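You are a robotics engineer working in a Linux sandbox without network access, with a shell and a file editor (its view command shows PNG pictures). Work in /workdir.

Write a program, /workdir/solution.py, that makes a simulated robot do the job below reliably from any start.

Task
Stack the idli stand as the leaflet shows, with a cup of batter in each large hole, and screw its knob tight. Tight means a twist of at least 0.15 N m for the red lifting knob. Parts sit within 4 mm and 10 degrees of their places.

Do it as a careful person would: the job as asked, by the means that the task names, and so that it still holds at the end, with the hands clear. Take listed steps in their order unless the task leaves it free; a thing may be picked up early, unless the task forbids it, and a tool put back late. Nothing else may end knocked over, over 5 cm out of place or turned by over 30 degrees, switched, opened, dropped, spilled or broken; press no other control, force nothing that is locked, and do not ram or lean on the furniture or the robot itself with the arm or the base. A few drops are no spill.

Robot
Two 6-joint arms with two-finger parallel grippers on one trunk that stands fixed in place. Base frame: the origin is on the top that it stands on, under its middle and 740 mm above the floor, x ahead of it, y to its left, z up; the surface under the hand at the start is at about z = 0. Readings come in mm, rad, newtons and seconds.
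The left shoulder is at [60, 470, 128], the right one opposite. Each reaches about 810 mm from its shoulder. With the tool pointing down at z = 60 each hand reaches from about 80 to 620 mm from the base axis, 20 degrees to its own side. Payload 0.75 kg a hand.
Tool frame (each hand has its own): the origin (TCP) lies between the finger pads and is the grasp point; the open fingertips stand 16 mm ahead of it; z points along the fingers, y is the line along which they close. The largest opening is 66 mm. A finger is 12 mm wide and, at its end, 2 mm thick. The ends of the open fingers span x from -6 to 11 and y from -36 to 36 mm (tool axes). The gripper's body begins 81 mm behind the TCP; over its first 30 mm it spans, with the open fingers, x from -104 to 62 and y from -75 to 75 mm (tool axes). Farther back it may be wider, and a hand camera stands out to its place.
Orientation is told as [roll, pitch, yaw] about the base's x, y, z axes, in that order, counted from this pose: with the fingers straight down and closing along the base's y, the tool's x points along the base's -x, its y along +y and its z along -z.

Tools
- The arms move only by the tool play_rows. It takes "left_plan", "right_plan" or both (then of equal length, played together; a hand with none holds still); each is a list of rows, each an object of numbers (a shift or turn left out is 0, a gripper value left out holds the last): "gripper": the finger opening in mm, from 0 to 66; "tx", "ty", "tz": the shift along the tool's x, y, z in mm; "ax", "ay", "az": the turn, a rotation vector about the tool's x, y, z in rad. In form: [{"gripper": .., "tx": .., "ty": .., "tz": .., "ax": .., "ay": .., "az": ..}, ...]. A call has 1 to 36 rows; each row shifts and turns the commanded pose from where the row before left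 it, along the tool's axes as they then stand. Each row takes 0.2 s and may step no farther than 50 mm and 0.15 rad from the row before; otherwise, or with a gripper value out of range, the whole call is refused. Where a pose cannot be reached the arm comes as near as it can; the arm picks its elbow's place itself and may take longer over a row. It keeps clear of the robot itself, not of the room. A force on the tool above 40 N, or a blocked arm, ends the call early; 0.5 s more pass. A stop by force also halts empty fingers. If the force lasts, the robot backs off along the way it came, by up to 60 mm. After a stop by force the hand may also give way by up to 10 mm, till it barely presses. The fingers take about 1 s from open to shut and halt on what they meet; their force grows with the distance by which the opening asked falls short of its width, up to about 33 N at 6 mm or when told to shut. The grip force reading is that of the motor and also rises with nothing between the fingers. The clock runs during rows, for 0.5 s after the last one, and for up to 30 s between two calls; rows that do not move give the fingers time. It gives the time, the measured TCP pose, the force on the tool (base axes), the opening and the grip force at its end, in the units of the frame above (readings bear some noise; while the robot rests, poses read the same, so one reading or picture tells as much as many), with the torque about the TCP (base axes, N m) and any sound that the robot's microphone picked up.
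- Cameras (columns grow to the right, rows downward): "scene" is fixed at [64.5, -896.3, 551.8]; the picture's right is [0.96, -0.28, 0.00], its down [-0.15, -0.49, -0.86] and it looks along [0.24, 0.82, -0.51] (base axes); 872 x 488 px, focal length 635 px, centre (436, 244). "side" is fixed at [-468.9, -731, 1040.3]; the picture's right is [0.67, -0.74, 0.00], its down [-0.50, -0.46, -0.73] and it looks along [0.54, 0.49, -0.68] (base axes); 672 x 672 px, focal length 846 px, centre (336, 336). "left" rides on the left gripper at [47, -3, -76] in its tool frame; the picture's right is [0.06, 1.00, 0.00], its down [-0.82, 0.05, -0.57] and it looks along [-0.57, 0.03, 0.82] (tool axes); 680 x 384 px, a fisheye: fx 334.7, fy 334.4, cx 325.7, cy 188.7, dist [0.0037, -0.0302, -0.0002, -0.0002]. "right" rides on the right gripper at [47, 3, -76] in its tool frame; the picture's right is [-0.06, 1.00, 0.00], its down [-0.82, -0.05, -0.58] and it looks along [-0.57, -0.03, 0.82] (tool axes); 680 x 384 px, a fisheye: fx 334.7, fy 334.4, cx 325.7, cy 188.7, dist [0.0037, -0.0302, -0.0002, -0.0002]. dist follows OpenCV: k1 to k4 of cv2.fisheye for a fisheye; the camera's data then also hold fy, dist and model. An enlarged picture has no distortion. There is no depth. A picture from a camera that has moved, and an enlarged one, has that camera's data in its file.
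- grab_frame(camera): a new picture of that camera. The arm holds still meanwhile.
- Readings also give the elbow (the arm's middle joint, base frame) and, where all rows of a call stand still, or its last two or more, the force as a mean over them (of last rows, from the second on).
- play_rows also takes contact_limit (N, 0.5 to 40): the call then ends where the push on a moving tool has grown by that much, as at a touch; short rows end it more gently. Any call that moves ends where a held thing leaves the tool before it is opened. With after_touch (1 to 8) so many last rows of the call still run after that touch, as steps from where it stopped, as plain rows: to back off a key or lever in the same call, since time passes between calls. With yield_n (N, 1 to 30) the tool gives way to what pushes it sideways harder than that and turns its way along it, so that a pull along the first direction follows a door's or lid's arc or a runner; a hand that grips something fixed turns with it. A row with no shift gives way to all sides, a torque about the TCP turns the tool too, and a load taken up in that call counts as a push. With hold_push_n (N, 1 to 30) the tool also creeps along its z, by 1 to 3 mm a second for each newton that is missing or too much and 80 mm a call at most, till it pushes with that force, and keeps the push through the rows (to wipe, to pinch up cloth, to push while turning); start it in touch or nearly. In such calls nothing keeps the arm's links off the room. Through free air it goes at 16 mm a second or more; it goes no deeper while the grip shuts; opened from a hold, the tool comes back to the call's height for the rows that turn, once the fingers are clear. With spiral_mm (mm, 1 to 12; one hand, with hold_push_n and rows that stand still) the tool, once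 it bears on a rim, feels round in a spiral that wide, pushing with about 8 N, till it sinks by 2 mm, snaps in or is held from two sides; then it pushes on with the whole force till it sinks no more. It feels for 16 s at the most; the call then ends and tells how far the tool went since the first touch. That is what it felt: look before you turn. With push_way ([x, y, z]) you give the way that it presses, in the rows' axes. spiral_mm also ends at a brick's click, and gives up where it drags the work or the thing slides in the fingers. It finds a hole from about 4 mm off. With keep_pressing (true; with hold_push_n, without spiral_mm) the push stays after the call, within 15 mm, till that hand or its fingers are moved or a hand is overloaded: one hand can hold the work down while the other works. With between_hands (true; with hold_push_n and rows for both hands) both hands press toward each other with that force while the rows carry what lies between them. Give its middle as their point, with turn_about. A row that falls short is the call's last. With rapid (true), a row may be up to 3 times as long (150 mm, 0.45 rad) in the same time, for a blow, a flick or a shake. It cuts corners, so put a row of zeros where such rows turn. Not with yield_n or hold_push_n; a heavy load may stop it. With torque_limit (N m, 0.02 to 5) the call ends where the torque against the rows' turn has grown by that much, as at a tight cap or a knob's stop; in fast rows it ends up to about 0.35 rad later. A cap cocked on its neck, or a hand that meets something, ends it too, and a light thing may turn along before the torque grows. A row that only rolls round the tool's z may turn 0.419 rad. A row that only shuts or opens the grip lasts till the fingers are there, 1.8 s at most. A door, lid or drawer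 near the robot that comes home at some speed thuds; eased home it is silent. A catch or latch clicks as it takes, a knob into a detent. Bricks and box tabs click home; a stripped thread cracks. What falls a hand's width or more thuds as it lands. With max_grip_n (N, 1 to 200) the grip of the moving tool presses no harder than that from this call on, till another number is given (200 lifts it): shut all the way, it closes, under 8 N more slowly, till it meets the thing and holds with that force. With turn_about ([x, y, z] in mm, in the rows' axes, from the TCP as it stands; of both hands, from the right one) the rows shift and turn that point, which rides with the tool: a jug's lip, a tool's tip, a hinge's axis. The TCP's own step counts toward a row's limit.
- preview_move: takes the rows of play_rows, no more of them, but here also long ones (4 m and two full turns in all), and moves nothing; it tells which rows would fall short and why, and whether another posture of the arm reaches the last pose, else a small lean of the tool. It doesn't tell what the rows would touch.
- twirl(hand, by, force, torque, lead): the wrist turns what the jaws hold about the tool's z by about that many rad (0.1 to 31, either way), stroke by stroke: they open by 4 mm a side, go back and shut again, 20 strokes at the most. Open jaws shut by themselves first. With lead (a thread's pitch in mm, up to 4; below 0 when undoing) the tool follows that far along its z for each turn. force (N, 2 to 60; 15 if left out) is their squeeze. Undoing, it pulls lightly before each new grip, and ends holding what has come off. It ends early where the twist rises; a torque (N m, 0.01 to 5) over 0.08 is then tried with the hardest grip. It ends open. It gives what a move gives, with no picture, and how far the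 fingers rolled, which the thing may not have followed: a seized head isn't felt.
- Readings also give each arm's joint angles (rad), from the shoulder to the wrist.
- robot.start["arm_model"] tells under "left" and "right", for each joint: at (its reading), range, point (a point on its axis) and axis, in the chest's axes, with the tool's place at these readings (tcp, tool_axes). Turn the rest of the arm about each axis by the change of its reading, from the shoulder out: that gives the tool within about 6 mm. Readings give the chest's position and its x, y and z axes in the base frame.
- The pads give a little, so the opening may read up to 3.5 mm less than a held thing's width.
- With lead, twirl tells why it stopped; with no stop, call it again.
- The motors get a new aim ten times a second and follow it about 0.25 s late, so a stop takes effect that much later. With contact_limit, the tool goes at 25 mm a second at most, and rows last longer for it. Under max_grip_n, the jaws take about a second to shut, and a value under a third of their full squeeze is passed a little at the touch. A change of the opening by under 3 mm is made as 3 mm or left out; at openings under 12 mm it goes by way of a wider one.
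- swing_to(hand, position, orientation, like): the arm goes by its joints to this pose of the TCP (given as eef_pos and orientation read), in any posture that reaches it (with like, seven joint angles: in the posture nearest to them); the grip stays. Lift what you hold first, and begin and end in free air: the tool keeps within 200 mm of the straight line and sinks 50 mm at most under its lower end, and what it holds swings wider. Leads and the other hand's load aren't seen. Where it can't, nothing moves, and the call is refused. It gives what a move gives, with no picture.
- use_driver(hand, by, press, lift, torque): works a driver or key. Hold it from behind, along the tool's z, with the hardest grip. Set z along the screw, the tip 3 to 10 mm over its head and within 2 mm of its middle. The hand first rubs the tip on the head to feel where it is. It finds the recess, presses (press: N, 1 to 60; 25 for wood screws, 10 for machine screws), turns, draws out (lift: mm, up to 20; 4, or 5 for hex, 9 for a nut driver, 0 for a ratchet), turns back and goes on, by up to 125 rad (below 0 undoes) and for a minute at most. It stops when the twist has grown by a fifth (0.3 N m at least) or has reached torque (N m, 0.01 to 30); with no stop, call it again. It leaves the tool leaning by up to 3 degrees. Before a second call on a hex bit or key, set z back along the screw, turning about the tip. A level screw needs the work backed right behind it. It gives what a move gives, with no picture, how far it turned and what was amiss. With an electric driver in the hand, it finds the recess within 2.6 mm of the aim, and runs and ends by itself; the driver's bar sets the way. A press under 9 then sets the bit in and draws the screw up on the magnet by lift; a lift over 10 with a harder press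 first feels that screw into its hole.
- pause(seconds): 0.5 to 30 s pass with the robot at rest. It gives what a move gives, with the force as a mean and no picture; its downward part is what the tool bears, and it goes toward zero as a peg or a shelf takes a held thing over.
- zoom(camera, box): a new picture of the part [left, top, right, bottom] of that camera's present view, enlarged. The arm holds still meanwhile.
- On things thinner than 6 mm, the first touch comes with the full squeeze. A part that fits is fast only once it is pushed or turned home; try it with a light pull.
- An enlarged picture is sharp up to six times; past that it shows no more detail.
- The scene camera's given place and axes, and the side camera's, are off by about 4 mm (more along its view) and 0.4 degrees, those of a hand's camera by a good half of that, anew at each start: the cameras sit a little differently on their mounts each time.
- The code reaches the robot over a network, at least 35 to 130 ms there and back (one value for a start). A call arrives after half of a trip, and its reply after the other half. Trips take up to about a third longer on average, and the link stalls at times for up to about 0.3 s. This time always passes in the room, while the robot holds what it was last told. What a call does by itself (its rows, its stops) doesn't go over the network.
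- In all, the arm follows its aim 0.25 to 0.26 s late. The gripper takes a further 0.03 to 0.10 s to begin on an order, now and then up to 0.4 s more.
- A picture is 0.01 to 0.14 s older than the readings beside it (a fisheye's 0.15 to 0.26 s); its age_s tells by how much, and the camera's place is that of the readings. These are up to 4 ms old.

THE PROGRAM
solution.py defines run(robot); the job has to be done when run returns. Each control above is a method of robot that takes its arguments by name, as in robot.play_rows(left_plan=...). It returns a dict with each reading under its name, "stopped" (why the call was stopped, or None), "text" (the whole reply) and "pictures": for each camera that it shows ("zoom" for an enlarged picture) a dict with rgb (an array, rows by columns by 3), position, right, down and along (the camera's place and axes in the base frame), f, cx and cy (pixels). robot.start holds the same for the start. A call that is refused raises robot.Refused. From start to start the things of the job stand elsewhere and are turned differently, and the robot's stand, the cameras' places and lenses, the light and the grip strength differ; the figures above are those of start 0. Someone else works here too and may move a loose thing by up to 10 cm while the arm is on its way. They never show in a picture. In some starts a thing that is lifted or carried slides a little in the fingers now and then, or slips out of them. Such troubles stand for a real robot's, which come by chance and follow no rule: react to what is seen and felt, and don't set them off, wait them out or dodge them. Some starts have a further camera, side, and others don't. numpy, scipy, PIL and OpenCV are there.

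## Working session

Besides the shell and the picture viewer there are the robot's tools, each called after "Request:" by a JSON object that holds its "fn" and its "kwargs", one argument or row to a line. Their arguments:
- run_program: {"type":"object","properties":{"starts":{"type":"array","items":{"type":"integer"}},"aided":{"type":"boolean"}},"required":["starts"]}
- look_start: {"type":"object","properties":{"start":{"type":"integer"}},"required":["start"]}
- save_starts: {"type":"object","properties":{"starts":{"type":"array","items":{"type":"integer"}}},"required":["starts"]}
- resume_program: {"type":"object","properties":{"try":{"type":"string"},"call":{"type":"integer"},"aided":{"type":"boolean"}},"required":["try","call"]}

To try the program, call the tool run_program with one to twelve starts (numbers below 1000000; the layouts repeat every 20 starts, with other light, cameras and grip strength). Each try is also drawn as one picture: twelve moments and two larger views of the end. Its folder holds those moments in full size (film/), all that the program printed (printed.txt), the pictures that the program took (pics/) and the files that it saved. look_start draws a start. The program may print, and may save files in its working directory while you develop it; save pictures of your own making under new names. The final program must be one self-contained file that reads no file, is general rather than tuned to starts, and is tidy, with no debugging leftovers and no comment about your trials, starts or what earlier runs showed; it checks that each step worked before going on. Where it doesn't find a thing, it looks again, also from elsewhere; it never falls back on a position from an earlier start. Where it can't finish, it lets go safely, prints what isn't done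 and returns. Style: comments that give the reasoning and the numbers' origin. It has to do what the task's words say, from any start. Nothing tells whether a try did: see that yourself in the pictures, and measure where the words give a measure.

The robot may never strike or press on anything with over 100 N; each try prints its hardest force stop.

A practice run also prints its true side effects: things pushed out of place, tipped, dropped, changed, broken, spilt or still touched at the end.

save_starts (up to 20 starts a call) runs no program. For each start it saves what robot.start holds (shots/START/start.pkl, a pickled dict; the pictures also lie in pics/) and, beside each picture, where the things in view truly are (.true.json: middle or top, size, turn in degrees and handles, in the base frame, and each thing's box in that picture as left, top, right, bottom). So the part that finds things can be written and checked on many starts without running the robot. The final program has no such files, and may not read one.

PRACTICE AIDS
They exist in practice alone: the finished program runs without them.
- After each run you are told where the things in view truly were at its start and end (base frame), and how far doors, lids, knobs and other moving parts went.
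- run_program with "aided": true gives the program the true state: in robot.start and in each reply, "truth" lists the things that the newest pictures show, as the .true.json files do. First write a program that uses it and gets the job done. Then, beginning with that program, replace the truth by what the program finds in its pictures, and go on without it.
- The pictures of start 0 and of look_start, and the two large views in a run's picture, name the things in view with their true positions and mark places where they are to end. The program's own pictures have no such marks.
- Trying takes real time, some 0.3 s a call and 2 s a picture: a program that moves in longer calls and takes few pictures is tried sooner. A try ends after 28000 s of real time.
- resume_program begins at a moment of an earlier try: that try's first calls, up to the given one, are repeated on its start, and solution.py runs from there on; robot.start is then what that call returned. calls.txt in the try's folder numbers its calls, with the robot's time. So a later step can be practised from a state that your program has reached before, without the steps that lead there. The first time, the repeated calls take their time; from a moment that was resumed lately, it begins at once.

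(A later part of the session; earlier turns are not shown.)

```bash
cd /workdir && sed -n 180,425p dev/core.py
```

```text
    doubled = 2 * np.arctan2(along[:, 0], -along[:, 1])
    return np.c_[np.cos(doubled), np.sin(doubled)]


class Picture:
    """A hand camera's picture, with the joint angles at which it was taken."""

    def __init__(self, data, arm, scale=1.0):
        # A picture's own pose data are not used: they lie a millimetre off the hand's readings.
        self.arm, self.gap, self.angles = arm, arm.gap, arm.angles
        self.focal = np.array([data['f'], data.get('fy', data['f'])])
        self.fisheye = data['dist'] if data.get('model') == 'fisheye' else None
        # Whole pictures count from a pixel's corner, enlarged ones from its middle.
        self.centre = np.array([data['cx'], data['cy']], float) - 0.5 * (self.fisheye is not None)
        self.rgb = data['rgb']
        if scale < 1:
            self.rgb = cv2.resize(self.rgb, None, fx=scale, fy=scale, interpolation=cv2.INTER_AREA)
            self.focal, self.centre = self.focal * scale, (self.centre + 0.5) * scale - 0.5
        self.size = np.array(self.rgb.shape[1::-1])
        # The square root evens out the contrast of edges in dark and in bright parts.
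        self.image = cv2.GaussianBlur(np.sqrt(self.rgb.astype(np.float32) * 255), (0, 0), 0.9)

    @property
    def tool(self):
        return self.arm.true_tool(self.angles)

    @property
    def camera(self):
        return self.tool @ self.arm.true_mount()

    def project(self, points):
        """Pixels of points that are given in the camera's frame."""
        if self.fisheye is None:
            return points[..., :2] / np.maximum(points[..., 2:], 1e-3) * self.focal + self.centre
        off_axis = np.hypot(points[..., 0], points[..., 1]) + 1e-9
        angle = np.arctan2(off_axis, points[..., 2])
        bent = angle * np.polyval([*self.fisheye[::-1], 1], np.minimum(angle, 1.3) ** 2)
        return points[..., :2] * (bent / off_axis)[..., None] * self.focal + self.centre

    def shows(self, points, solids=(), margin=2.0):
        """Which points (camera frame) are in the picture, and behind neither a finger nor a solid."""
        pixels = self.project(points)
        seen = (points[:, 2] > 0.5 * np.linalg.norm(points, axis=1))  # the fisheye is black past 60 degrees
        seen &= ((pixels > 3) & (pixels < self.size - 4)).all(1)
        to_camera = inverse(self.arm.true_mount())
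        for finger in fingers(self.gap):
            seen[seen] = ~finger.at(to_camera).hides(np.zeros(3), points[seen], margin)
        if solids:
            to_camera = inverse(self.camera)
            for solid in solids:
                seen[seen] = ~solid.at(to_camera).hides(np.zeros(3), points[seen], 0.0)
        return seen

    def sample(self, pixels, image=None):
        pixels = pixels.astype(np.float32)
        return cv2.remap(self.image if image is None else image, pixels[..., 0], pixels[..., 1],
                         cv2.INTER_LINEAR, borderMode=cv2.BORDER_REPLICATE)

    def colours(self, points, solids=()):
        """The colours at points (base frame), and which of the points the picture shows."""
        points = carry(inverse(self.camera), points)
        return self.sample(self.project(points)[None], self.rgb)[0].astype(float), self.shows(points, solids)

    def edge_offsets(self, pixels, normals, reach):
        """How far along each normal the likeliest edge lies, and its contrast."""
        step = max(0.5, reach / 16)
        offsets = np.arange(-reach - 2 * step, reach + 2.01 * step, step)
        profile = self.sample(pixels[:, None] + offsets[None, :, None] * normals[:, None])
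        slope = np.linalg.norm(profile[:, 2:] - profile[:, :-2], axis=-1) / np.sqrt(2 * step)
        offsets, inner = offsets[1:-1], slope[:, 1:-1]
        peaks = (inner >= slope[:, :-2]) & (inner > slope[:, 2:])
        merit = peaks * np.minimum(inner, 25) * np.exp(-(offsets[1:-1] / reach) ** 2)
        row, best = np.arange(len(pixels)), merit.argmax(1) + 1
        before, peak, after = (slope[row, best + k] for k in (-1, 0, 1))
        fraction = np.clip(0.5 * (before - after) / np.minimum(before - 2 * peak + after, -1e-6), -1, 1)
        return offsets[best] + fraction * step, peak * (merit.max(1) > 0)

    def fit(self, outline, guess, spread, reach, solids=()):
        """Move an outline from its guessed pose (base frame) onto the picture's edges.

        outline(eye) gives points and directions in the thing's frame; spread is how far the guess
        may be off (shift and turn, base axes); reach is how far edges are sought at first, in mm.
        """
        camera = self.camera
        start = frame = inverse(camera) @ guess
        to_camera = np.kron(np.eye(2), camera[:3, :3].T)
        prior = to_camera @ np.diag(1 / np.square(spread, dtype=float)) @ to_camera.T
        widest = max(3.0, reach * self.focal[0] / np.linalg.norm(frame[:3, 3]))
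        for width in [*np.geomspace(widest, 2.5, 6), 2.0]:
            model = outline(inverse(frame)[:3, 3])
            total = len(model)
            model = model[self.shows(carry(frame, model[:, :3]), solids)]
            if len(model) < 12:
                return None
            points = carry(frame, model[:, :3])
            pixels = self.project(points)
            along = unit(self.project(points + 0.05 * model[:, 3:] @ frame[:3, :3].T) - pixels)
            normals = np.c_[-along[:, 1], along[:, 0]]
            offsets, contrast = self.edge_offsets(pixels, normals, width)
            targets = pixels + offsets[:, None] * normals
            slopes = np.stack([((self.project(points + 0.01 * axis) - pixels) * normals).sum(1) / 0.01
                               for axis in np.eye(3)], 1)
            jacobian = np.c_[slopes, np.cross(points - frame[:3, 3], slopes)]
            for _ in range(4):
                miss = ((targets - self.project(carry(frame, model[:, :3]))) * normals).sum(1)
                # Grain gives slopes of up to about 3; wrong edges are damped by their distance.
                weight = np.clip((contrast - 2) / 8, 0, 1) / (1 + (miss / (0.35 * width)) ** 2) ** 2
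                information = jacobian.T @ (jacobian * weight[:, None])
                pull = jacobian.T @ (miss * weight) + prior @ difference(start, frame)
                frame = nudged(frame, np.linalg.solve(information + prior, pull))
        hits = np.count_nonzero((np.abs(miss) < 1.2) & (contrast > 3))
        return Sighting(self, frame, information, hits / len(model), hits / total)

    def seek(self, outline, guess, within, turns=(0.0,), solids=()):
        """Try all level shifts of up to within mm, and turns, and return the pose that lies best on edges.

        This goes before a fit where many edges run side by side, so that the nearest is often wrong.
        """
        to_camera, field = inverse(self.camera), edge_field(self.image)
        grain = np.linalg.norm(carry(to_camera, guess[:3, 3])) / self.focal[0]  # one pixel
        steps = np.arange(-within, within + grain, grain)
        shifts = np.array([(x, y, 0) for x in steps for y in steps])
        best, merit = guess, 0
        for turn in turns:
            frame = to_camera @ guess @ level_pose((0, 0, 0), turn)
            model = outline(inverse(frame)[:3, 3])
            model = model[self.shows(carry(frame, model[:, :3]), solids)]
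            if len(model) < 12:
                continue
            points = carry(frame, model[:, :3])
            along = self.project(points + 0.05 * model[:, 3:] @ frame[:3, :3].T) - self.project(points)
            pixels = self.project(points + (shifts @ to_camera[:3, :3].T)[:, None])
            merits = (self.sample(pixels, field) * edge_code(along)).sum(2).mean(1)
            if merits.max() > merit:
                best, merit = shifted(guess, shifts[merits.argmax()]) @ level_pose((0, 0, 0), turn), merits.max()
        return best

    def from_above(self, z, centre, half, grain):
        """The plane at height z as seen from straight above: colours, what is valid, and places."""
        steps = np.arange(-half, half + grain, grain)
        places = np.stack([*np.meshgrid(centre[0] + steps, centre[1] + steps), np.full((len(steps),) * 2, z)], -1)
        points = carry(inverse(self.camera), places)
        sparse = points[::3, ::3]
        valid = self.shows(sparse.reshape(-1, 3)).reshape(sparse.shape[:2]).repeat(3, 0).repeat(3, 1)
        return self.sample(self.project(points)), valid[:len(steps), :len(steps)], places

    def matches(self, outline, z, centre, half, grain, yaws=(0.0,), least=0.25):
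        """Level poses at which edges run as the outline's do, the best first."""
        size = np.abs(outline[:, :2]).max() + 2 * grain
        image, valid, places = self.from_above(z, centre, half + size, grain)
        field = cv2.GaussianBlur(edge_field(image) * valid[..., None], (0, 0), 1.0)
        middle = int(size / grain)
        scores = []
        for yaw in yaws:
            turn = rotation(UP * yaw)
            cells = np.round(outline[:, :3] @ turn.T / grain).astype(int) + middle
            template = np.zeros((2 * middle + 1, 2 * middle + 1, 2), np.float32)
            np.add.at(template, (cells[:, 1], cells[:, 0]), edge_code(outline[:, 3:] @ turn.T))
            scores.append(cv2.matchTemplate(field, template, cv2.TM_CCORR) / len(outline))
        best, which = np.max(scores, 0), np.argmax(scores, 0)
        peaks = (best >= cv2.dilate(best, np.ones((middle | 1,) * 2, np.uint8))) & (best > least)
        cells = sorted(zip(*np.nonzero(peaks)), key=lambda cell: -best[cell])
        return [level_pose(places[row + middle, column + middle], yaws[which[row, column]])
                for row, column in cells]


def camera_pose(data):
    axes = Rotation.from_matrix(np.array([data['right'], data['down'], data['along']]).T).as_matrix()
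    return pose(data['position'], axes)


class Sighting:
    """A thing's pose in a camera's frame. match is the share of the outline in view that lay on
    edges, cover the share of the whole outline."""

    def __init__(self, picture, frame, information, match, cover):
        self.arm, self.angles = picture.arm, picture.angles
        self.frame, self.information, self.match, self.cover = frame, information, match, cover

    @property
    def in_tool(self):
        return self.arm.true_mount() @ self.frame

    @property
    def in_base(self):
        return self.arm.true_tool(self.angles) @ self.in_tool

    def at_height(self, z):
        """Where the line of sight to the thing's origin meets the given height."""
        eye = (self.arm.true_tool(self.angles) @ self.arm.true_mount())[:3, 3]
        sight = self.in_base[:3, 3] - eye
        return eye + sight * (z - eye[2]) / sight[2]


# ---------------------------------------------------------------- arms

class Arm:
    """One arm: its true geometry (as far as calibrated) and its moves."""

    # Sizes to expect of the errors: six joint zeros, the mount's shift and tilt, the camera's shift
    # and tilt, four joints' give under gravity (rad per N m) and three link lengths.
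    ERROR_SIZES = np.r_[0.02, 0.02, 0.02, 0.06, 0.06, 0.06, [6.0] * 3, [0.01] * 3, [2.0] * 3, [0.004] * 3,
                        0.002, 0.003, 0.015, 0.015, [0.7] * 3]
    # A joint hangs below its command under its load, and friction, which grows with the load, keeps it
    # behind. In rad, and rad per N m; fitted to the commands and readings of slow moves.
    SAG = np.array([0, 0.003, 0.003, 0.012, 0.012, 0])
    PLAY = np.array([0.0045, 0.0005, 0.0015, 0.0018, 0.0018, 0.005])
    PLAY_PER_LOAD = np.array([0, 0.0017, 0.002, 0, 0, 0])

    def __init__(self, robot, name):
        self.robot, self.name = robot, name
        model, joints = robot.start['arm_model'][name], [0, 1, 3, 4, 5, 6]  # the third joint is a dummy
        chest = np.array(robot.start['chest position'])
        self.zero = np.array(model['at'])[joints]
        self.limits = np.array(model['range'])[joints]
        self.pivots = np.array(model['point'])[joints] + chest
        self.axes = unit(np.array(model['axis'])[joints])
        self.home = pose(model['tcp'] + chest, Rotation.from_matrix(np.array(model['tool_axes']).T).as_matrix())
        self.shoulder = self.pivots[1]
        self.errors = np.zeros(len(self.ERROR_SIZES))
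        self.aim = None  # the joint angles of the commanded pose, while that is known
        self.push = np.zeros(6)  # how hard each joint leans on its friction, from -1 to 1
        self.bias = np.zeros(6)  # what the joints lately lagged beyond the model
        self.read(robot.start)
        self.mount = inverse(self.read_pose) @ camera_pose(robot.start['pictures'][name])
        self.whole_picture = Picture(robot.start['pictures'][name], self)

    def read(self, reply):
        name = self.name
        self.reply = reply
        axes = Rotation.from_euler('xyz', reply[name + '_orientation']).as_matrix() @ FINGERS_DOWN
        self.read_pose = pose(reply[name + '_eef_pos'], axes)
        # The pose is read ten times finer than the joint angles, so these are worked out from it.
        self.angles = self.angles_for(self.read_pose, np.array(reply[name + '_joint angles'])[[0, 1, 3, 4, 5, 6]])
        self.gap = reply[name + '_finger_gap']

    def chain(self, angles, frame=np.eye(4), stretch=(0, 0, 0)):
        """The tool's pose, the joints' axes and points on them, and the three long links' directions."""
        axes, pivots, links = [], [], []
        for joint in range(6):
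            axis, pivot = self.axes[joint], self.pivots[joint]
            axes.append(frame[:3, :3] @ axis)
            pivots.append(carry(frame, pivot))
            turn = rotation(axis * (angles[joint] - self.zero[joint]))
            frame = frame @ pose(pivot - turn @ pivot, turn)
            if joint in (1, 2, 4):
```

```bash
cd /workdir && cat dev/survey.py
```

```text
# ---------------------------------------------------------------- finding the parts

def level_distance(first, second):
    return np.hypot(*(first[:2] - second[:2]))


class Survey:
    """Looks over the table with the hand cameras, calibrates the arms and lists the parts."""

    def __init__(self, scene):
        self.scene, self.arms = scene, scene.arms
        self.calibration = Calibration(self.arms)
        self.plate_marks, self.pictures = [], []
        self.misses = []  # places where a part was expected and not seen

    def look_at(self, arm, point, distance, turns=(0, 40, -40), leans=(-18, 0, 15, 30)):
        tool = self.scene.viewpoint(arm, np.asarray(point, float), distance, turns, leans)
        if tool is None:
            return None
        self.scene.travel(arm, tool)
        return arm.look()

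    def look_round(self, arm, point, distance):
        """Pictures of one place from up to three sides."""
        for turn in (0, 70, -70):
            picture = self.look_at(arm, point, distance, (turn, turn + 20, turn - 20), (-10, 5, -25, 20))
            if picture:
                yield picture

    def scan(self, arm, turn=0):
        """Pictures of all that the arm reaches on the table, each place in at least two."""
        inward = -np.sign(arm.shoulder[1])
        for column, bearing in enumerate((0, 27, 54)):
            for radius in (190, 300, 410, 520)[::(-1) ** column]:
                point = arm.shoulder * [1, 1, 0] + rotation(UP * inward * bearing * DEG) @ [radius, 0, 0]
                picture = self.look_at(arm, point, 310, (turn, 0))
                if picture:
                    yield picture

    def calibrate_on_plates(self, picture):
        camera = picture.camera
        for seen in PLATE.find(picture, 14, camera[:3, 3] + 120 * camera[:3, 2], 260):
            if seen.match < 0.8:  # true plates match better; the leaflet's drawings reach 0.73
                continue
            frame = seen.in_base
            # Two plates are never within 90 mm of each other.
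            mark = next((mark for mark in self.plate_marks if level_distance(mark.point, frame[:3, 3]) < 90), None)
            if mark is None or self.calibration.surprise(seen, mark) > 5:  # new, or it was moved
                self.plate_marks = [other for other in self.plate_marks if other is not mark]
                mark = Mark([*frame[:2, 3], 14], yaw_of(frame), 10)
                self.plate_marks.append(mark)
            self.calibration.add(seen, mark)
            self.calibration.solve(3)

    def sightings(self, kind, picture):
        """The parts of this kind in a picture that are neither drawn on the leaflet nor on the stand."""
        scene = self.scene
        return [seen for seen in kind.find(picture, kind.rest, picture.camera[:3, 3], 260)
                if scene.leaflet.distance(seen.at_height(kind.rest)[None])[0] > 0
                and level_distance(seen.at_height(kind.rest), scene.stand.tip[:3, 3]) > PLATE.radius]

    @staticmethod
    def agreed(kind, sightings):
        """Groups of sightings that put a part on the same spot, the surest first."""
        groups = []
        for seen in sightings:
            point = seen.at_height(kind.rest)
            group = next((group for group in groups if level_distance(group[0].at_height(kind.rest), point) < 9), None)
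            groups.append([seen]) if group is None else group.append(seen)
        return sorted((group for group in groups if len(group) > 1),
                      key=lambda group: -sum(seen.match ** 4 for seen in group))

    def first(self):
        scene, calibration = self.scene, self.calibration
        for arm in self.arms:
            self.calibrate_on_plates(arm.whole_picture)
        for arm in self.arms:
            scene.park(arm)
        for turn in (0, 50, -50):
            for arm in self.arms:
                for picture in self.scan(arm, turn):
                    self.calibrate_on_plates(picture)
                    self.pictures.append(picture)
                scene.park(arm)
            if len(self.plate_marks) >= 3:
                break
        else:
            raise Stuck('the base and its two plates were not all found')
        # The base's sheet stands on feet, 17 mm higher than the plates lie.
        self.plate_marks.sort(key=lambda mark: -mark.point[2])
        for mark, height in zip(self.plate_marks, (STAND_SHEET, PLATE.rest, PLATE.rest)):
            mark.height, mark.height_spread = height, 0.2
        calibration.solve(4)
        base = self.plate_marks[0]
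        scene.stand = Stand(base.frame)
        scene.fence_off_leaflet(max(mark.point[0] for mark in self.plate_marks) + PLATE.radius, base.point[1])
        marks = [(PLATE, mark) for mark in self.plate_marks[1:3]]
        for kind, count in ((CUP, 12), (SPACER, 3), (WASHER, 1), (KNOB, 1)):
            groups = self.agreed(kind, [seen for picture in self.pictures for seen in self.sightings(kind, picture)])
            dbg('groups', kind.name, [(len(g), *g[0].at_height(kind.rest)[:2].round().astype(int).tolist()) for g in groups])
            for group in groups[:count]:
                marks.append((kind, Mark(group[0].at_height(kind.rest), height_spread=0.3)))
                for seen in group:
                    calibration.add(seen, marks[-1][1], whole=False)
        calibration.solve(4)
        scene.stand = Stand(base.frame)
        scene.loose = [Part(kind, mark.frame) for kind, mark in marks]
        scene.unknown = []

    def search(self, arm, kind, near=None):
        """Look for a part that is not on the list, round a place first and then all over the table.

        Where a close look has just shown nothing, a find counts only if there is no other.
        """
        scene, sightings, unlisted = self.scene, [], []
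        nearby = [] if near is None else self.look_round(arm, [*near[:2], kind.rest], 290)
        for picture in itertools.chain(nearby, self.scan(arm, 0), self.scan(arm, 50)):
            sightings += self.sightings(kind, picture)
            found = [Part(kind, self.resting_pose(kind, group)) for group in self.agreed(kind, sightings)]
            unlisted = [part for part in found if all(
                level_distance(part.point, other.point) > kind.radius for other in scene.loose if other.kind is kind)]
            fresh = [part for part in unlisted if all(level_distance(part.point, miss) > 4 for miss in self.misses)]
            if fresh:
                unlisted = fresh
                break
        dbg('search', kind.name, near, [part.point for part in unlisted])
        scene.loose += unlisted[:1]

    @staticmethod
    def resting_pose(kind, group):
        """Where a group's lines of sight meet best: with the part as it was laid out, on a tray or on the table."""
        def scatter(z):
            return np.std([seen.at_height(z) for seen in group], axis=0).sum()

        z = min((kind.rest, TRAY_FLOOR + kind.height, kind.height), key=lambda z: scatter(z) + 0.3 * (z != kind.rest))
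        return level_pose(np.mean([seen.at_height(z) for seen in group], axis=0), yaw_of(group[0].in_base))

    def sight_stand(self, picture, solids=()):
        """Correct the stand's place by a picture from close by; tells whether it shows the stand there."""
        scene, stand = self.scene, self.scene.stand
        solids = [*solids, *stand.solids([TIERS]), *(solid.at(picture.tool) for solid in scene.load(picture.arm))]
        seen = picture.fit(stand.outline, stand.plate, [4, 4, 0.3, 0.002, 0.002, 0.05], 4, solids)
        dbg('stand', seen and (round(seen.match, 2), round(seen.cover, 2), difference(seen.in_base, stand.plate)[[0, 1, 5]].round(3)))
        if seen is None or seen.match < 0.55:
            return False
        stand.set_plate(level_pose(seen.at_height(stand.plate[2, 3]), yaw_of(seen.in_base)))
        return True

    def sight_post(self, picture):
        """The same by the post's top, enlarged from that picture; plates have play, so this is surer."""
        stand = self.scene.stand
        picture = picture.arm.look_closely(stand.tip[:3, 3], 30)
        solids = [solid for part in stand.parts if part.kind is WASHER for solid in part.solids(stand.plate)]
        guess = picture.seek(post_outline, stand.tip, 4, np.arange(-8, 9, 2) * DEG, solids)
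        seen = picture.fit(post_outline, guess, [2, 2, 0.05, 0.001, 0.001, 0.05], 0.4, solids)
        dbg('post', seen and (round(seen.match, 2), round(seen.cover, 2), difference(seen.in_base, stand.tip)[[0, 1, 5]].round(3)))
        if seen is None or seen.match < 0.55:
            return False
        stand.set_tip(level_pose(seen.at_height(stand.tip[2, 3]), yaw_of(seen.in_base)))
        return True

    def find_stand(self, arm):
        """Find the stand from above, even if it was moved by 10 cm."""
        stand = self.scene.stand
        for picture in self.look_round(arm, stand.plate[:3, 3], 260):
            if self.sight_stand(picture):
                return
            known = stand.plate
            outline = stand.outline(UP * 260)
            for guess in picture.matches(outline, known[2, 3], known[:3, 3], 130, 2.0, np.arange(0, 360, 6) * DEG, 0.1)[:3]:
                stand.set_plate(guess)
                if self.sight_stand(picture):
                    return
            stand.set_plate(known)
        raise Setback('the stand is not to be seen')

    def circle_stand(self, arm, mark):
        """Calibrate on the stand from close by, in postures like those of the work."""
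        for turn, lean, distance in ((0, 15, 210), (60, -10, 200), (100, -29, 190), (145, -25, 230),
                                     (30, 0, 250), (-50, -10, 200), (-100, -29, 190), (-145, -25, 230)):
            picture = self.look_at(arm, mark.point, distance, (turn, turn + 15, turn - 15), (lean, lean + 12))
            seen = picture and picture.fit(PLATE.outline, mark.frame, PLATE.spread, 5, self.scene.stand.solids([TIERS]))
            dbg('circle', seen and (round(seen.match, 2), round(seen.cover, 2), round(self.calibration.surprise(seen, mark), 1)))
            if seen and seen.match > 0.8 and seen.cover > 0.35 and self.calibration.surprise(seen, mark) < 8:
                self.calibration.add(seen, mark)
                self.calibration.solve()
                self.scene.stand = Stand(level_pose([*mark.point[:2], STAND_SHEET], mark.state[3]))

    def free_spot(self):
        """Where both arms can work on the stand, and its feet stay off the green trays and the parts."""
        scene = self.scene
        points = np.array([(x, y, 5.0) for x in range(90, 340, 6) for y in range(-200, 201, 3)])
        votes = np.zeros(len(points))
        for picture in self.pictures:
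            colours, shown = picture.colours(points, scene.things())
            votes += shown * np.sign(colours[:, 1] - colours[:, 0] - 4)
        trays = points[votes > 0]

        def merit(spot):
            room = min(np.linalg.norm(trays[:, :2] - spot[:2], axis=1).min(initial=999),
                       *(level_distance(part.point, spot) - part.kind.radius for part in scene.loose))
            # The feet stand out to 84 mm. A vertical hand reaches 532 mm from its shoulder at the knob's
            # height. Nearer than x = 220 the trunk begins to crowd the hands.
            beyond = max(max(level_distance(arm.shoulder, spot) for arm in self.arms) - 518, 0)
            return min(room, 91) - beyond - 0.05 * level_distance(spot, np.array([220, 5]))

        spot = max((np.array([x, y, STAND_SHEET]) for x in range(180, 241, 5) for y in range(-60, 61, 2)), key=merit)
        dbg('spot', spot, merit(spot), np.linalg.norm(trays[:, :2] - spot[:2], axis=1).min(initial=999))
        return spot
```

```bash
cd /workdir && cat dev/job.py
```

```text
# ---------------------------------------------------------------- the job

LOOKING_DOWN = -29  # degrees of lean at which the camera stands right above the fingertips
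# How a part is held: how far under its frame the fingertips go, its width there, and the force in N.
Grip = collections.namedtuple('Grip', 'depth width force')
GRIPS = {CUP: Grip(9, 58, 15), SPACER: Grip(10, 20, 20), PLATE: Grip(-3, 20, 30), WASHER: Grip(5.5, 26, 20),
         KNOB: Grip(15, 30, 25)}
HEADINGS = np.arange(0, 360, 6) * DEG
STROKE = 4.75  # of the hand's 6.1 rad of roll; the rest is for its zero's error and for tightening
TRIES = 8


def grip_pose(point, yaw, lean):
    """The tool pose (lean in degrees) that puts the fingers' lowest corner at point."""
    axes = tool_axes(yaw, lean * DEG)
    return pose(point - axes @ [2.5 + 5.5 * np.clip(lean / 29, -1, 1), 0, 16], axes)


def backed_off(tool, distance):
    """The tool shifted level, so that its camera sees past the held part what was under it."""
    return shifted(tool, -distance * unit(tool[:3, 0] * [1, 1, 0]))


class Job:
    """The left hand does the cups, the right one all that goes on the post."""

    def __init__(self, robot):
        self.left, self.right = self.arms = [Arm(robot, name) for name in ('left', 'right')]
        self.scene = Scene(self.arms)
        self.survey = Survey(self.scene)
        self.taken_from = None  # the pose at which the part in hand was picked up
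        self.let_go_at = None   # where a part left the fingers, as long as it is not known where it went
        self.idle_twists = []   # the torque readings while the knob ran free

    def other(self, arm):
        return self.right if arm is self.left else self.left

    # ------------------------------------------------------------ holding things

    @staticmethod
    def has_width(arm, width):
        """The pads give, so the opening reads up to 3.5 mm less than what they hold."""
        return -4.5 < arm.gap - width < 2.5

    def fetch(self, arm, kind, lean, plate_heading=None):
        """Pick up the loose part of this kind that is nearest to the stand, unless one is in hand."""
        scene, grip = self.scene, GRIPS[kind]
        if scene.held[arm]:
            return scene.held[arm]
        if not any(part.kind is kind for part in scene.loose):
            self.survey.search(arm, kind)
        part = min((part for part in scene.loose if part.kind is kind), default=None,
                   key=lambda part: level_distance(part.point, scene.stand.tip[:3, 3]))
        if part is None:
            raise Stuck(f'no {kind.name} is left to be found')
        depth, top = grip.depth, HUB_TOP * (kind is PLATE)
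        if kind is WASHER and part.point[2] < WASHER.rest - 5:  # off its pedestal only upright fingers get at it
            lean, depth = 0, WASHER.height + 1

        def at(z, yaw):
            return grip_pose(part.point + UP * z, yaw, lean)

        def cost(yaw):
            """Turning takes time, and a plate should come to the post with the hand turned as planned."""
            amiss = 0 if plate_heading is None else wrap(yaw - yaw_of(part.frame) - plate_heading, np.pi / 2)
            return abs(wrap(yaw - heading(arm.tool))) + 20 * abs(amiss)

        hover = max(CLUTTER_TOP - part.point[2], top) + 14
        lifted = CLUTTER_TOP + 14 - part.point[2] + kind.height - depth
        options = [(cost(yaw), [at(z, yaw) for z in (hover, -depth, lifted)]) for yaw in HEADINGS]
        tool = scene.best_poses(arm, options, [part, CLUTTER])[0]
        scene.travel(arm, tool)
        self.sight_part(arm, part)
        arm.land(at(top + 4, heading(tool)))
        goal = at(-depth, heading(tool))
        arm.line_to(shifted(arm.tool, -UP * arm.miss(goal)[2]), 6, touching=True)
        dbg('reached', arm.miss(goal))
        if arm.miss(goal)[2] > 4:
            raise Setback(f'the fingers do not get down to the {kind.name}')
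        arm.grip(0, grip.force)
        dbg('gap', arm.gap, arm.reply[arm.name + '_grasp_force'], arm.miss(goal))
        if not self.has_width(arm, grip.width):
            raise Setback(f'the fingers shut to {arm.gap:.0f} mm instead of on the {kind.name}')
        scene.loose.remove(part)
        scene.held[arm], self.taken_from = Part(kind, inverse(arm.tool) @ part.frame), part.frame
        scene.lift(arm, CLUTTER_TOP + 8)
        self.check_grip(arm)
        return scene.held[arm]

    def sight_part(self, arm, part):
        """Correct a loose part's place from right above it. If it has gone, look for it."""
        kind, picture = part.kind, arm.look()
        seen = picture.fit(kind.outline, part.frame, kind.spread, 4)
        dbg(kind.name, 'seen', seen and (round(seen.match, 2), round(seen.cover, 2), difference(seen.in_base, part.frame)[:3].round(1)))
        if seen is None or seen.match < 0.6 or not kind.has_colour(picture, seen.in_base):
            self.scene.loose.remove(part)
            self.survey.misses.append(part.point)
            self.survey.search(arm, kind, part.point)
            raise Setback(f'the {kind.name} was no longer where it had been seen')
        part.frame = level_pose(seen.at_height(part.point[2]), yaw_of(seen.in_base))

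    def check_grip(self, arm):
        kind = self.scene.held[arm].kind
        if arm.gap < GRIPS[kind].width - 8:
            raise Setback(f'the {kind.name} slipped out of the fingers')

    def measure_held(self, picture):
        """The fingers shift a part as they shut, and it may slide on the way."""
        held = self.scene.held[picture.arm]
        for slide in (0, 4, 8):
            guess = picture.tool @ pose([0, 0, slide]) @ held.frame
            seen = picture.fit(held.kind.outline, guess, held.kind.close_spread, 3.5)
            dbg('held', slide, picture.arm.gap, seen and (round(seen.match, 2), round(seen.cover, 2), (difference(seen.in_base, picture.tool @ held.frame) * [1, 1, 1, 57, 57, 57]).round(1)))
            if seen and seen.match > 0.65:
                held.frame = seen.in_tool
                return

    def release(self, arm):
        self.let_go_at = carry(arm.tool, self.scene.held[arm].point)
        self.scene.held[arm] = None
        arm.grip(WIDE_OPEN)

    def recover(self, arm):
        """After a setback: keep a part that is still held, lifting it off the post; else open the fingers."""
        scene, held = self.scene, self.scene.held[arm]
        if held is None:
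            arm.grip(WIDE_OPEN)
            return
        arm.grip(0, GRIPS[held.kind].force)
        if arm.gap < GRIPS[held.kind].width - 8:
            self.release(arm)
        elif level_distance(carry(arm.tool, held.point), scene.stand.tip[:3, 3]) < 12:
            scene.lift(arm, scene.stand.tip[2, 3] + 4)
        elif held.kind is CUP and level_distance(carry(arm.tool, held.point), scene.stand.tip[:3, 3]) < PLATE.radius:
            scene.lift(arm, scene.stand.plate[2, 3] + CUP_BAND + 2)

    # ------------------------------------------------------------ the stand

    def bring_stand_near(self):
        """Where the stand is laid out, no hand reaches over its post with the fingers down."""
        scene, arm = self.scene, self.right
        scene.park(self.left)
        self.survey.find_stand(arm)
        spot, base = self.survey.free_spot(), scene.stand.plate
        if level_distance(spot, base[:3, 3]) < 10:
            return
        # With its axes toward the left shoulder, no hole lies right behind the post.
        toward = np.arctan2(*(spot - self.left.shoulder)[1::-1])
        target = level_pose(spot, yaw_of(base) + np.clip(wrap(toward - yaw_of(base), np.pi / 2), -20 * DEG, 20 * DEG))
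        options = []
        for quarter, lean in itertools.product(range(4), (-29, 20, 30, 40, 50, 60)):
            grip = pose(UP * 95, tool_axes(quarter * np.pi / 2, lean * DEG)) @ pose([-2, 0, -6])
            before = grip @ pose([0, 0, -45])
            options.append((abs(lean) / 10, [base @ before, base @ grip, shifted(base @ grip, UP * 20),
                                             shifted(target @ grip, UP * 20), target @ before]))
        before, grip = scene.best_poses(arm, options)[:2]
        dbg('stand grip', np.degrees(heading(grip)), np.degrees(np.arcsin(-grip[2, 0])))
        scene.travel(arm, before)
        if not self.survey.sight_stand(arm.look()):
            raise Setback('the stand was no longer where it had been seen')
        arm.line_to(scene.stand.plate @ inverse(base) @ grip, 12)
        arm.grip(0, 30)
        if not self.has_width(arm, 8):
            raise Setback(f'the fingers shut to {arm.gap:.0f} mm instead of on the post')
        held = inverse(arm.tool) @ scene.stand.plate
        try:
            arm.line_to(shifted(arm.tool, UP * 20), 8)
            arm.line_to(shifted(target, UP * 20) @ inverse(held), 15)
            guess = arm.tool @ held
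            seen = arm.look().fit(PLATE.outline, guess, PLATE.spread, 6, Stand(guess).solids([TIERS]))
            dbg('stand in hand', seen and (round(seen.match, 2), round(seen.cover, 2), difference(seen.in_base, guess).round(2)))
            if seen and seen.match > 0.6:
                held = seen.in_tool
            arm.land(shifted(target, UP * 8) @ inverse(held), held[:3, 3], within=2.5)
        finally:  # wherever it has got to, it is set down
            here = arm.tool @ held
            scene.stand = Stand(level_pose([*here[:2, 3], STAND_SHEET], yaw_of(here)))
            arm.line_to(shifted(scene.stand.plate, -UP) @ inverse(held), 4, touching=True)
        arm.grip(WIDE_OPEN)
        arm.line_to(arm.tool @ pose([0, 0, -45]), 15)
        self.survey.find_stand(arm)
        dbg('stand set', difference(scene.stand.plate, target))
        if level_distance(spot, scene.stand.plate[:3, 3]) > 10:
            raise Setback('the stand did not get to its place')

    def calibrate_at_stand(self):
        mark = Mark(self.scene.stand.plate[:3, 3], yaw_of(self.scene.stand.plate))
        for arm in (self.right, self.left):
            self.scene.park(self.other(arm))
            self.survey.circle_stand(arm, mark)

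    def approach(self, arm, hover, sight):
        """Carry the held part to hover(), and look at it and, by sight(picture), at the stand."""
        for second_time in (False, True):
            self.scene.travel(arm, hover())
            self.check_grip(arm)
            picture = arm.look()
            self.measure_held(picture)
            if sight(picture) or second_time:
                return
            self.scene.park(arm)  # the empty hand has the freer view
            self.survey.find_stand(self.other(arm))
            self.scene.park(self.other(arm))

    def place(self, arm, kind, seat, put):
        """Bring a part to its seat (in the uppermost plate's frame) by put(seat), and see that it is there."""
        self.scene.park(self.other(arm))
        if self.let_go_at is None:
            put(seat)
        at_stand = level_distance(self.let_go_at, self.scene.stand.tip[:3, 3]) < PLATE.radius
        seated = at_stand and self.is_seated(arm, kind, seat)
        if not seated:
            self.survey.search(arm, kind, self.let_go_at)
        self.let_go_at = None
        if not seated:
            raise Setback(f'the {kind.name} is not in its place')

    def is_seated(self, arm, kind, seat):
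        """Look from where the hand is, and if that does not show the part in its seat, from other sides."""
        stand, part = self.scene.stand, Part(kind, level_pose(seat))
        for picture in itertools.chain([arm.look()], self.survey.look_round(arm, carry(stand.plate, seat), 210)):
            if kind is not PLATE:
                self.survey.sight_stand(picture, part.solids(stand.plate))
            guess = level_pose(carry(stand.plate, seat), yaw_of(stand.tip))
            post = [POST.at(stand.tip)] * (kind is not KNOB)
            seen = picture.fit(kind.outline, guess, kind.close_spread, 6 if kind is PLATE else 3.5, post)
            dbg('seated', seen and (round(seen.match, 2), round(seen.cover, 2), (difference(seen.in_base, guess) * [1, 1, 1, 57, 57, 57]).round(1), kind.has_colour(picture, seen.in_base, post)))
            if seen is None or seen.match < 0.6 or not kind.has_colour(picture, seen.in_base, post):
                continue
            off = difference(seen.in_base, guess)
            if np.hypot(*off[:2]) < 3.5 and abs(off[2]) < 3.5 and tilt_of(seen.in_base) < 5 * DEG:
                if kind is PLATE:
                    stand.set_plate(level_pose(seen.at_height(guess[2, 3]), yaw_of(seen.in_base)))
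                stand.parts = [] if kind is PLATE else stand.parts + [part]
                return True
        return False

    # ------------------------------------------------------------ cups

    def add_cup(self):
        """The holes are filled from the far side, so that the hand never reaches over a cup."""
        stand = self.scene.stand
        seats = [seat for seat in HOLES + UP * CUP_BAND if not any(np.allclose(seat, part.point) for part in stand.parts)]
        seat = max(seats, key=lambda seat: level_distance(carry(stand.plate, seat), self.left.shoulder))
        return lambda: self.place(self.left, CUP, seat, self.put_cup)

    def put_cup(self, seat):
        scene, stand, arm = self.scene, self.scene.stand, self.left

        def point(z):
            """A cup turns its plate as it slides in: aim it so that the plates' holes come in line."""
            turn = np.clip(stand.turn_to_post(yaw_of(stand.plate)), -2 * DEG, 2 * DEG)
            return carry(stand.plate, rotation(UP * turn) @ seat + UP * z)

        hover = CUP.height + 8  # its foot clears the other cups
        depth = GRIPS[CUP].depth
        options = [((lean - LOOKING_DOWN) / 12, [grip_pose(point(z - depth), yaw, lean) for z in (hover, 0)])
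                   for yaw in HEADINGS for lean in (LOOKING_DOWN, -24, -18, -10, 0, 12)]
        tool = scene.best_poses(arm, options, [TIERS, CLUTTER])[0]
        dbg('CUP', seat[:2], np.degrees(np.arcsin(-tool[2, 0])), np.degrees(heading(tool)))
        held = self.fetch(arm, CUP, np.degrees(np.arcsin(-tool[2, 0])))

        def goal(z, yaw):
            return level_pose(point(z), yaw) @ inverse(held.frame)

        options = [(0, [goal(z, yaw) for z in (hover, 0)]) for yaw in HEADINGS]
        yaw = yaw_of(scene.best_poses(arm, options, [TIERS, CLUTTER], room=0)[0] @ held.frame)
        self.approach(arm, lambda: goal(hover, yaw), self.survey.sight_stand)
        arm.land(goal(CUP.height - CUP_BAND + 4, yaw), held.point, within=1.8)
        arm.line_to(goal(0.5, yaw), 5, touching=True)
        dbg('down', arm.miss(goal(0, yaw), held.point))
        if arm.miss(goal(0, yaw), held.point)[2] > 6:
            raise Setback('the cup does not go into its hole')
        self.release(arm)
        arm.line_to(shifted(arm.tool, UP * 30), 10)

    # ------------------------------------------------------------ spacers, plates and the washer

    def add_on_post(self, kind, z):
        return lambda: self.place(self.right, kind, UP * z, functools.partial(self.thread, kind))

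    def thread(self, kind, seat):
        scene, stand, arm = self.scene, self.scene.stand, self.right
        tip, depth = stand.tip[2, 3], GRIPS[kind].depth
        over = tip + kind.height + 10
        # With the fingertips 83 mm under the post's tip, the camera comes within 10 mm of it.
        # The lowest parts slide the rest of the way by themselves.
        lowest = max(stand.plate[2, 3] + seat[2] + 1, tip - 83 + depth)
        options = [(0, [grip_pose(stand.on_axis(z - depth), yaw, LOOKING_DOWN) for z in (over + 15, lowest)]) for yaw in HEADINGS]
        planned = heading(scene.best_poses(arm, options, [POST, CLUTTER])[0])
        dbg('THREAD', kind.name, np.degrees(planned))
        held = self.fetch(arm, kind, LOOKING_DOWN, planned - yaw_of(stand.tip) if kind is PLATE else None)

        def goal(z, yaw):
            return level_pose(stand.on_axis(z), yaw + stand.turn_to_post(yaw) * (kind is PLATE)) @ inverse(held.frame)

        def aside(yaw):
            """From here the post's top is seen beside the part, or through one of a plate's holes."""
            tool = goal(over, yaw)
            if kind is not PLATE:
                return backed_off(tool, 24)
            return shifted(tool, -max(HOLES @ stand.tip[:3, :3].T, key=lambda hole: hole @ tool[:3, 0]))

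        options = [(0, [goal(over, yaw), goal(lowest, yaw), aside(yaw), backed_off(goal(over, yaw), 40)]) for yaw in HEADINGS]
        yaw = yaw_of(scene.best_poses(arm, options, [POST, CLUTTER], room=0)[0] @ held.frame)
        self.approach(arm, lambda: aside(yaw), self.survey.sight_post)
        foot = carry(held.frame, -UP * kind.height)
        arm.line_to(goal(over + 2, yaw), 15)
        arm.land(goal(tip + kind.height + 4, yaw), foot, within=0.8, tries=5)
        dbg('over', arm.miss(goal(tip + kind.height + 4, yaw), foot), np.degrees(heading(arm.tool)))
        # Past the tip, past the shoulder, and home. The soft arm pushes with 1 N a mm where it is blocked.
        stages = {max(level + kind.height - 7, lowest) for level in (tip, tip - TIP + SHOULDER, 0)}
        for z in sorted(stages, reverse=True):
            arm.line_to(goal(z, yaw), 6 if z == lowest else 2.5, touching=True)
            dbg('stage', z, arm.miss(goal(z, yaw), foot))
            if arm.miss(goal(z, yaw), foot)[2] > 4:
                raise Setback(f'the {kind.name} does not slide down the post')
        self.release(arm)
        scene.travel(arm, backed_off(goal(over, yaw), 40))

    # ------------------------------------------------------------ the knob

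    def stroke_start(self):
        """The hand's axes, upright and turned back as far as a stroke needs."""
        return tool_axes(np.arctan2(*(self.scene.stand.tip[:3, 3] - self.right.shoulder)[1::-1]) + STROKE / 2, 0)

    def add_knob(self):
        z = TIP - 2 * TIER + KNOB.height - 5  # the stud goes 4 mm into the bore before the thread begins
        return lambda: self.place(self.right, KNOB, UP * z, self.start_knob)

    def start_knob(self, _):
        """Feel the knob onto the stud, and give it a first turn before letting go."""
        stand, arm = self.scene.stand, self.right
        held, axes = self.fetch(arm, KNOB, 0), self.stroke_start()

        def foot():
            return carry(held.frame, -UP * KNOB.height)

        def goal(z, sideways=0.0):
            return pose(stand.tip[:3, 3] + UP * z + axes @ ([0, sideways, 0] - foot()), axes)

        self.approach(arm, lambda: backed_off(goal(10), 20), self.survey.sight_post)
        # The bore is hidden. A touch beside it tells the height at which the knob merely rests on the stud.
        heights = []
        for sideways, options in ((5.5, {}), (0.0, {'spiral_mm': 4})):
            arm.line_to(goal(10, sideways), 10)
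            arm.land(goal(4, sideways), foot(), within=1.0, tries=4)
            arm.press(6, **options)
            heights.append(carry(arm.tool, foot())[2])
            dbg('pressed', arm.miss(goal(0), foot()), arm.reply['stopped'], arm.reply['right_contact_force'])
            self.check_grip(arm)
        if heights[0] - heights[1] < 2.5:
            raise Setback('the knob does not go onto the stud')
        arm.line_to(shifted(arm.tool, -4 * UP), touching=True)  # a light push starts the thread
        arm.roll(STROKE, 0.14, torque_limit=0.12)
        dbg('first stroke', arm.miss(goal(0), foot()), arm.reply['stopped'], arm.reply['right_moment'])
        self.release(arm)

    def grip_knob(self):
        """Turn the open hand back, centre it on the knob and shut it. Returns the height of the knob's top."""
        scene, stand, arm, grip = self.scene, self.scene.stand, self.right, GRIPS[KNOB]
        knob = stand.parts[-1]

        def goal():
            return pose(carry(stand.plate, knob.point) + UP * (FINGERTIPS[2] - grip.depth), self.stroke_start())

        if np.linalg.norm(arm.miss(goal())) > 12:
            scene.travel(arm, goal())
        else:
            arm.roll(wrap(heading(arm.tool) - heading(goal()) + np.pi - 1) - np.pi + 1, 0.4)
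        guess = stand.plate @ knob.frame
        seen = arm.look().fit(KNOB.outline, guess, KNOB.close_spread, 4)
        dbg('knob', seen and (round(seen.match, 2), seen.in_base[:3, 3].round(1)), arm.miss(goal()))
        if seen and seen.match > 0.6:
            stand.set_tip(level_pose([*seen.in_base[:2, 3], stand.tip[2, 3]], yaw_of(stand.tip)))
            knob.frame = shifted(knob.frame, UP * (seen.in_base[2, 3] - guess[2, 3]))
        miss = arm.miss(goal())
        if np.hypot(*miss[:2]) > 1.5 or abs(miss[2]) > 2.5:
            arm.line_to(shifted(goal(), UP * 6), 8)
            arm.land(goal())
        arm.grip(0, grip.force)
        if not self.has_width(arm, grip.width):
            raise Setback(f'the fingers shut to {arm.gap:.0f} mm instead of on the knob')

    def screw_knob(self):
        """Stroke by stroke till the twist rises: 8 mm of thread take ten strokes at a pitch of 1 mm."""
        arm = self.right
        for _ in range(14):
            self.grip_knob()
            ran_free = arm.roll(STROKE, 0.14, torque_limit=0.12)
            dbg('stroke', ran_free, arm.angles[5], arm.reply['right_moment'], arm.reply['right_contact_force'], arm.gap)
            if ran_free:
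                self.idle_twists.append(arm.reply['right_moment'][2])
            tight = not ran_free and self.tighten()
            arm.grip(WIDE_OPEN if tight else 46)
            if tight:
                return
        raise Stuck('the knob does not get tight')

    def tighten(self):
        """Turn on in small steps, since a stop on torque springs back. Tells whether the twist is enough.

        The readings include the joint's friction, as seen while the knob ran free. The aim of
        0.25 N m leaves room for their noise. Pressing down keeps the stand from turning along.
        """
        arm, idle = self.right, np.median(self.idle_twists or [0.1])
        arm.line_to(shifted(arm.tool, -7 * UP), touching=True)
        twists = [0.0]
        while len(twists) < 22 and min(twists[-2:]) < 0.25:
            arm.roll(0.02, 0.02)
            twists.append(arm.reply['right_moment'][2] - idle)
        dbg('twists', idle, np.round(twists, 2), arm.angles[5], arm.reply['right_contact_force'])
        return min(twists[-2:]) > 0.19

    # ------------------------------------------------------------ the whole

    def steps(self):
        """What is to be done, in the leaflet's order: a name, the hand, and the step to try."""
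        yield 'finding the parts', self.right, self.survey.first
        yield 'moving the stand into reach', self.right, self.bring_stand_near
        yield 'calibrating at the stand', self.right, self.calibrate_at_stand
        for tier in (1, 2, 3):
            if tier > 1:
                yield f'the plate of tier {tier}', self.right, self.add_on_post(PLATE, TIER)
            for number in (1, 2, 3, 4):
                yield f'cup {number} of tier {tier}', self.left, self.add_cup()
            yield f'spacer {tier}', self.right, self.add_on_post(SPACER, HUB_TOP + SPACER.height)
        yield 'the washer', self.right, self.add_on_post(WASHER, HUB_TOP + SPACER.height + WASHER.height)
        yield 'setting the knob on', self.right, self.add_knob()
        yield 'screwing the knob tight', self.right, self.screw_knob

    def persist(self, name, arm, step):
        for tried in range(TRIES):
            try:
                if tried:
                    self.recover(arm)
                return step()
            except Setback as setback:
                print(f'Setback at {name}: {setback}')
        raise Stuck(f'it failed {TRIES} times')

    def withdraw(self, arm):
        """Put back what is in hand, and get clear."""
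        scene = self.scene
        if scene.held[arm]:
            goal = self.taken_from @ inverse(scene.held[arm].frame)
            scene.travel(arm, shifted(goal, UP * (CLUTTER_TOP + 12)))
            arm.line_to(goal, 6, touching=True)
            self.release(arm)
        scene.park(arm)


def run(robot):
    job = Job(robot)
    for name, arm, step in job.steps():
        try:
            job.persist(name, arm, step)
        except Stuck as reason:
            print(f'Not done: {name} and all that follows, as {reason}.')
            break
    else:
        print('Done: the stand is stacked and its knob is tight.')
    for arm in job.arms:
        try:
            job.persist('withdrawing', arm, functools.partial(job.withdraw, arm))
        except Stuck:
            print(f'Not done: the {arm.name} hand could not withdraw.')
```

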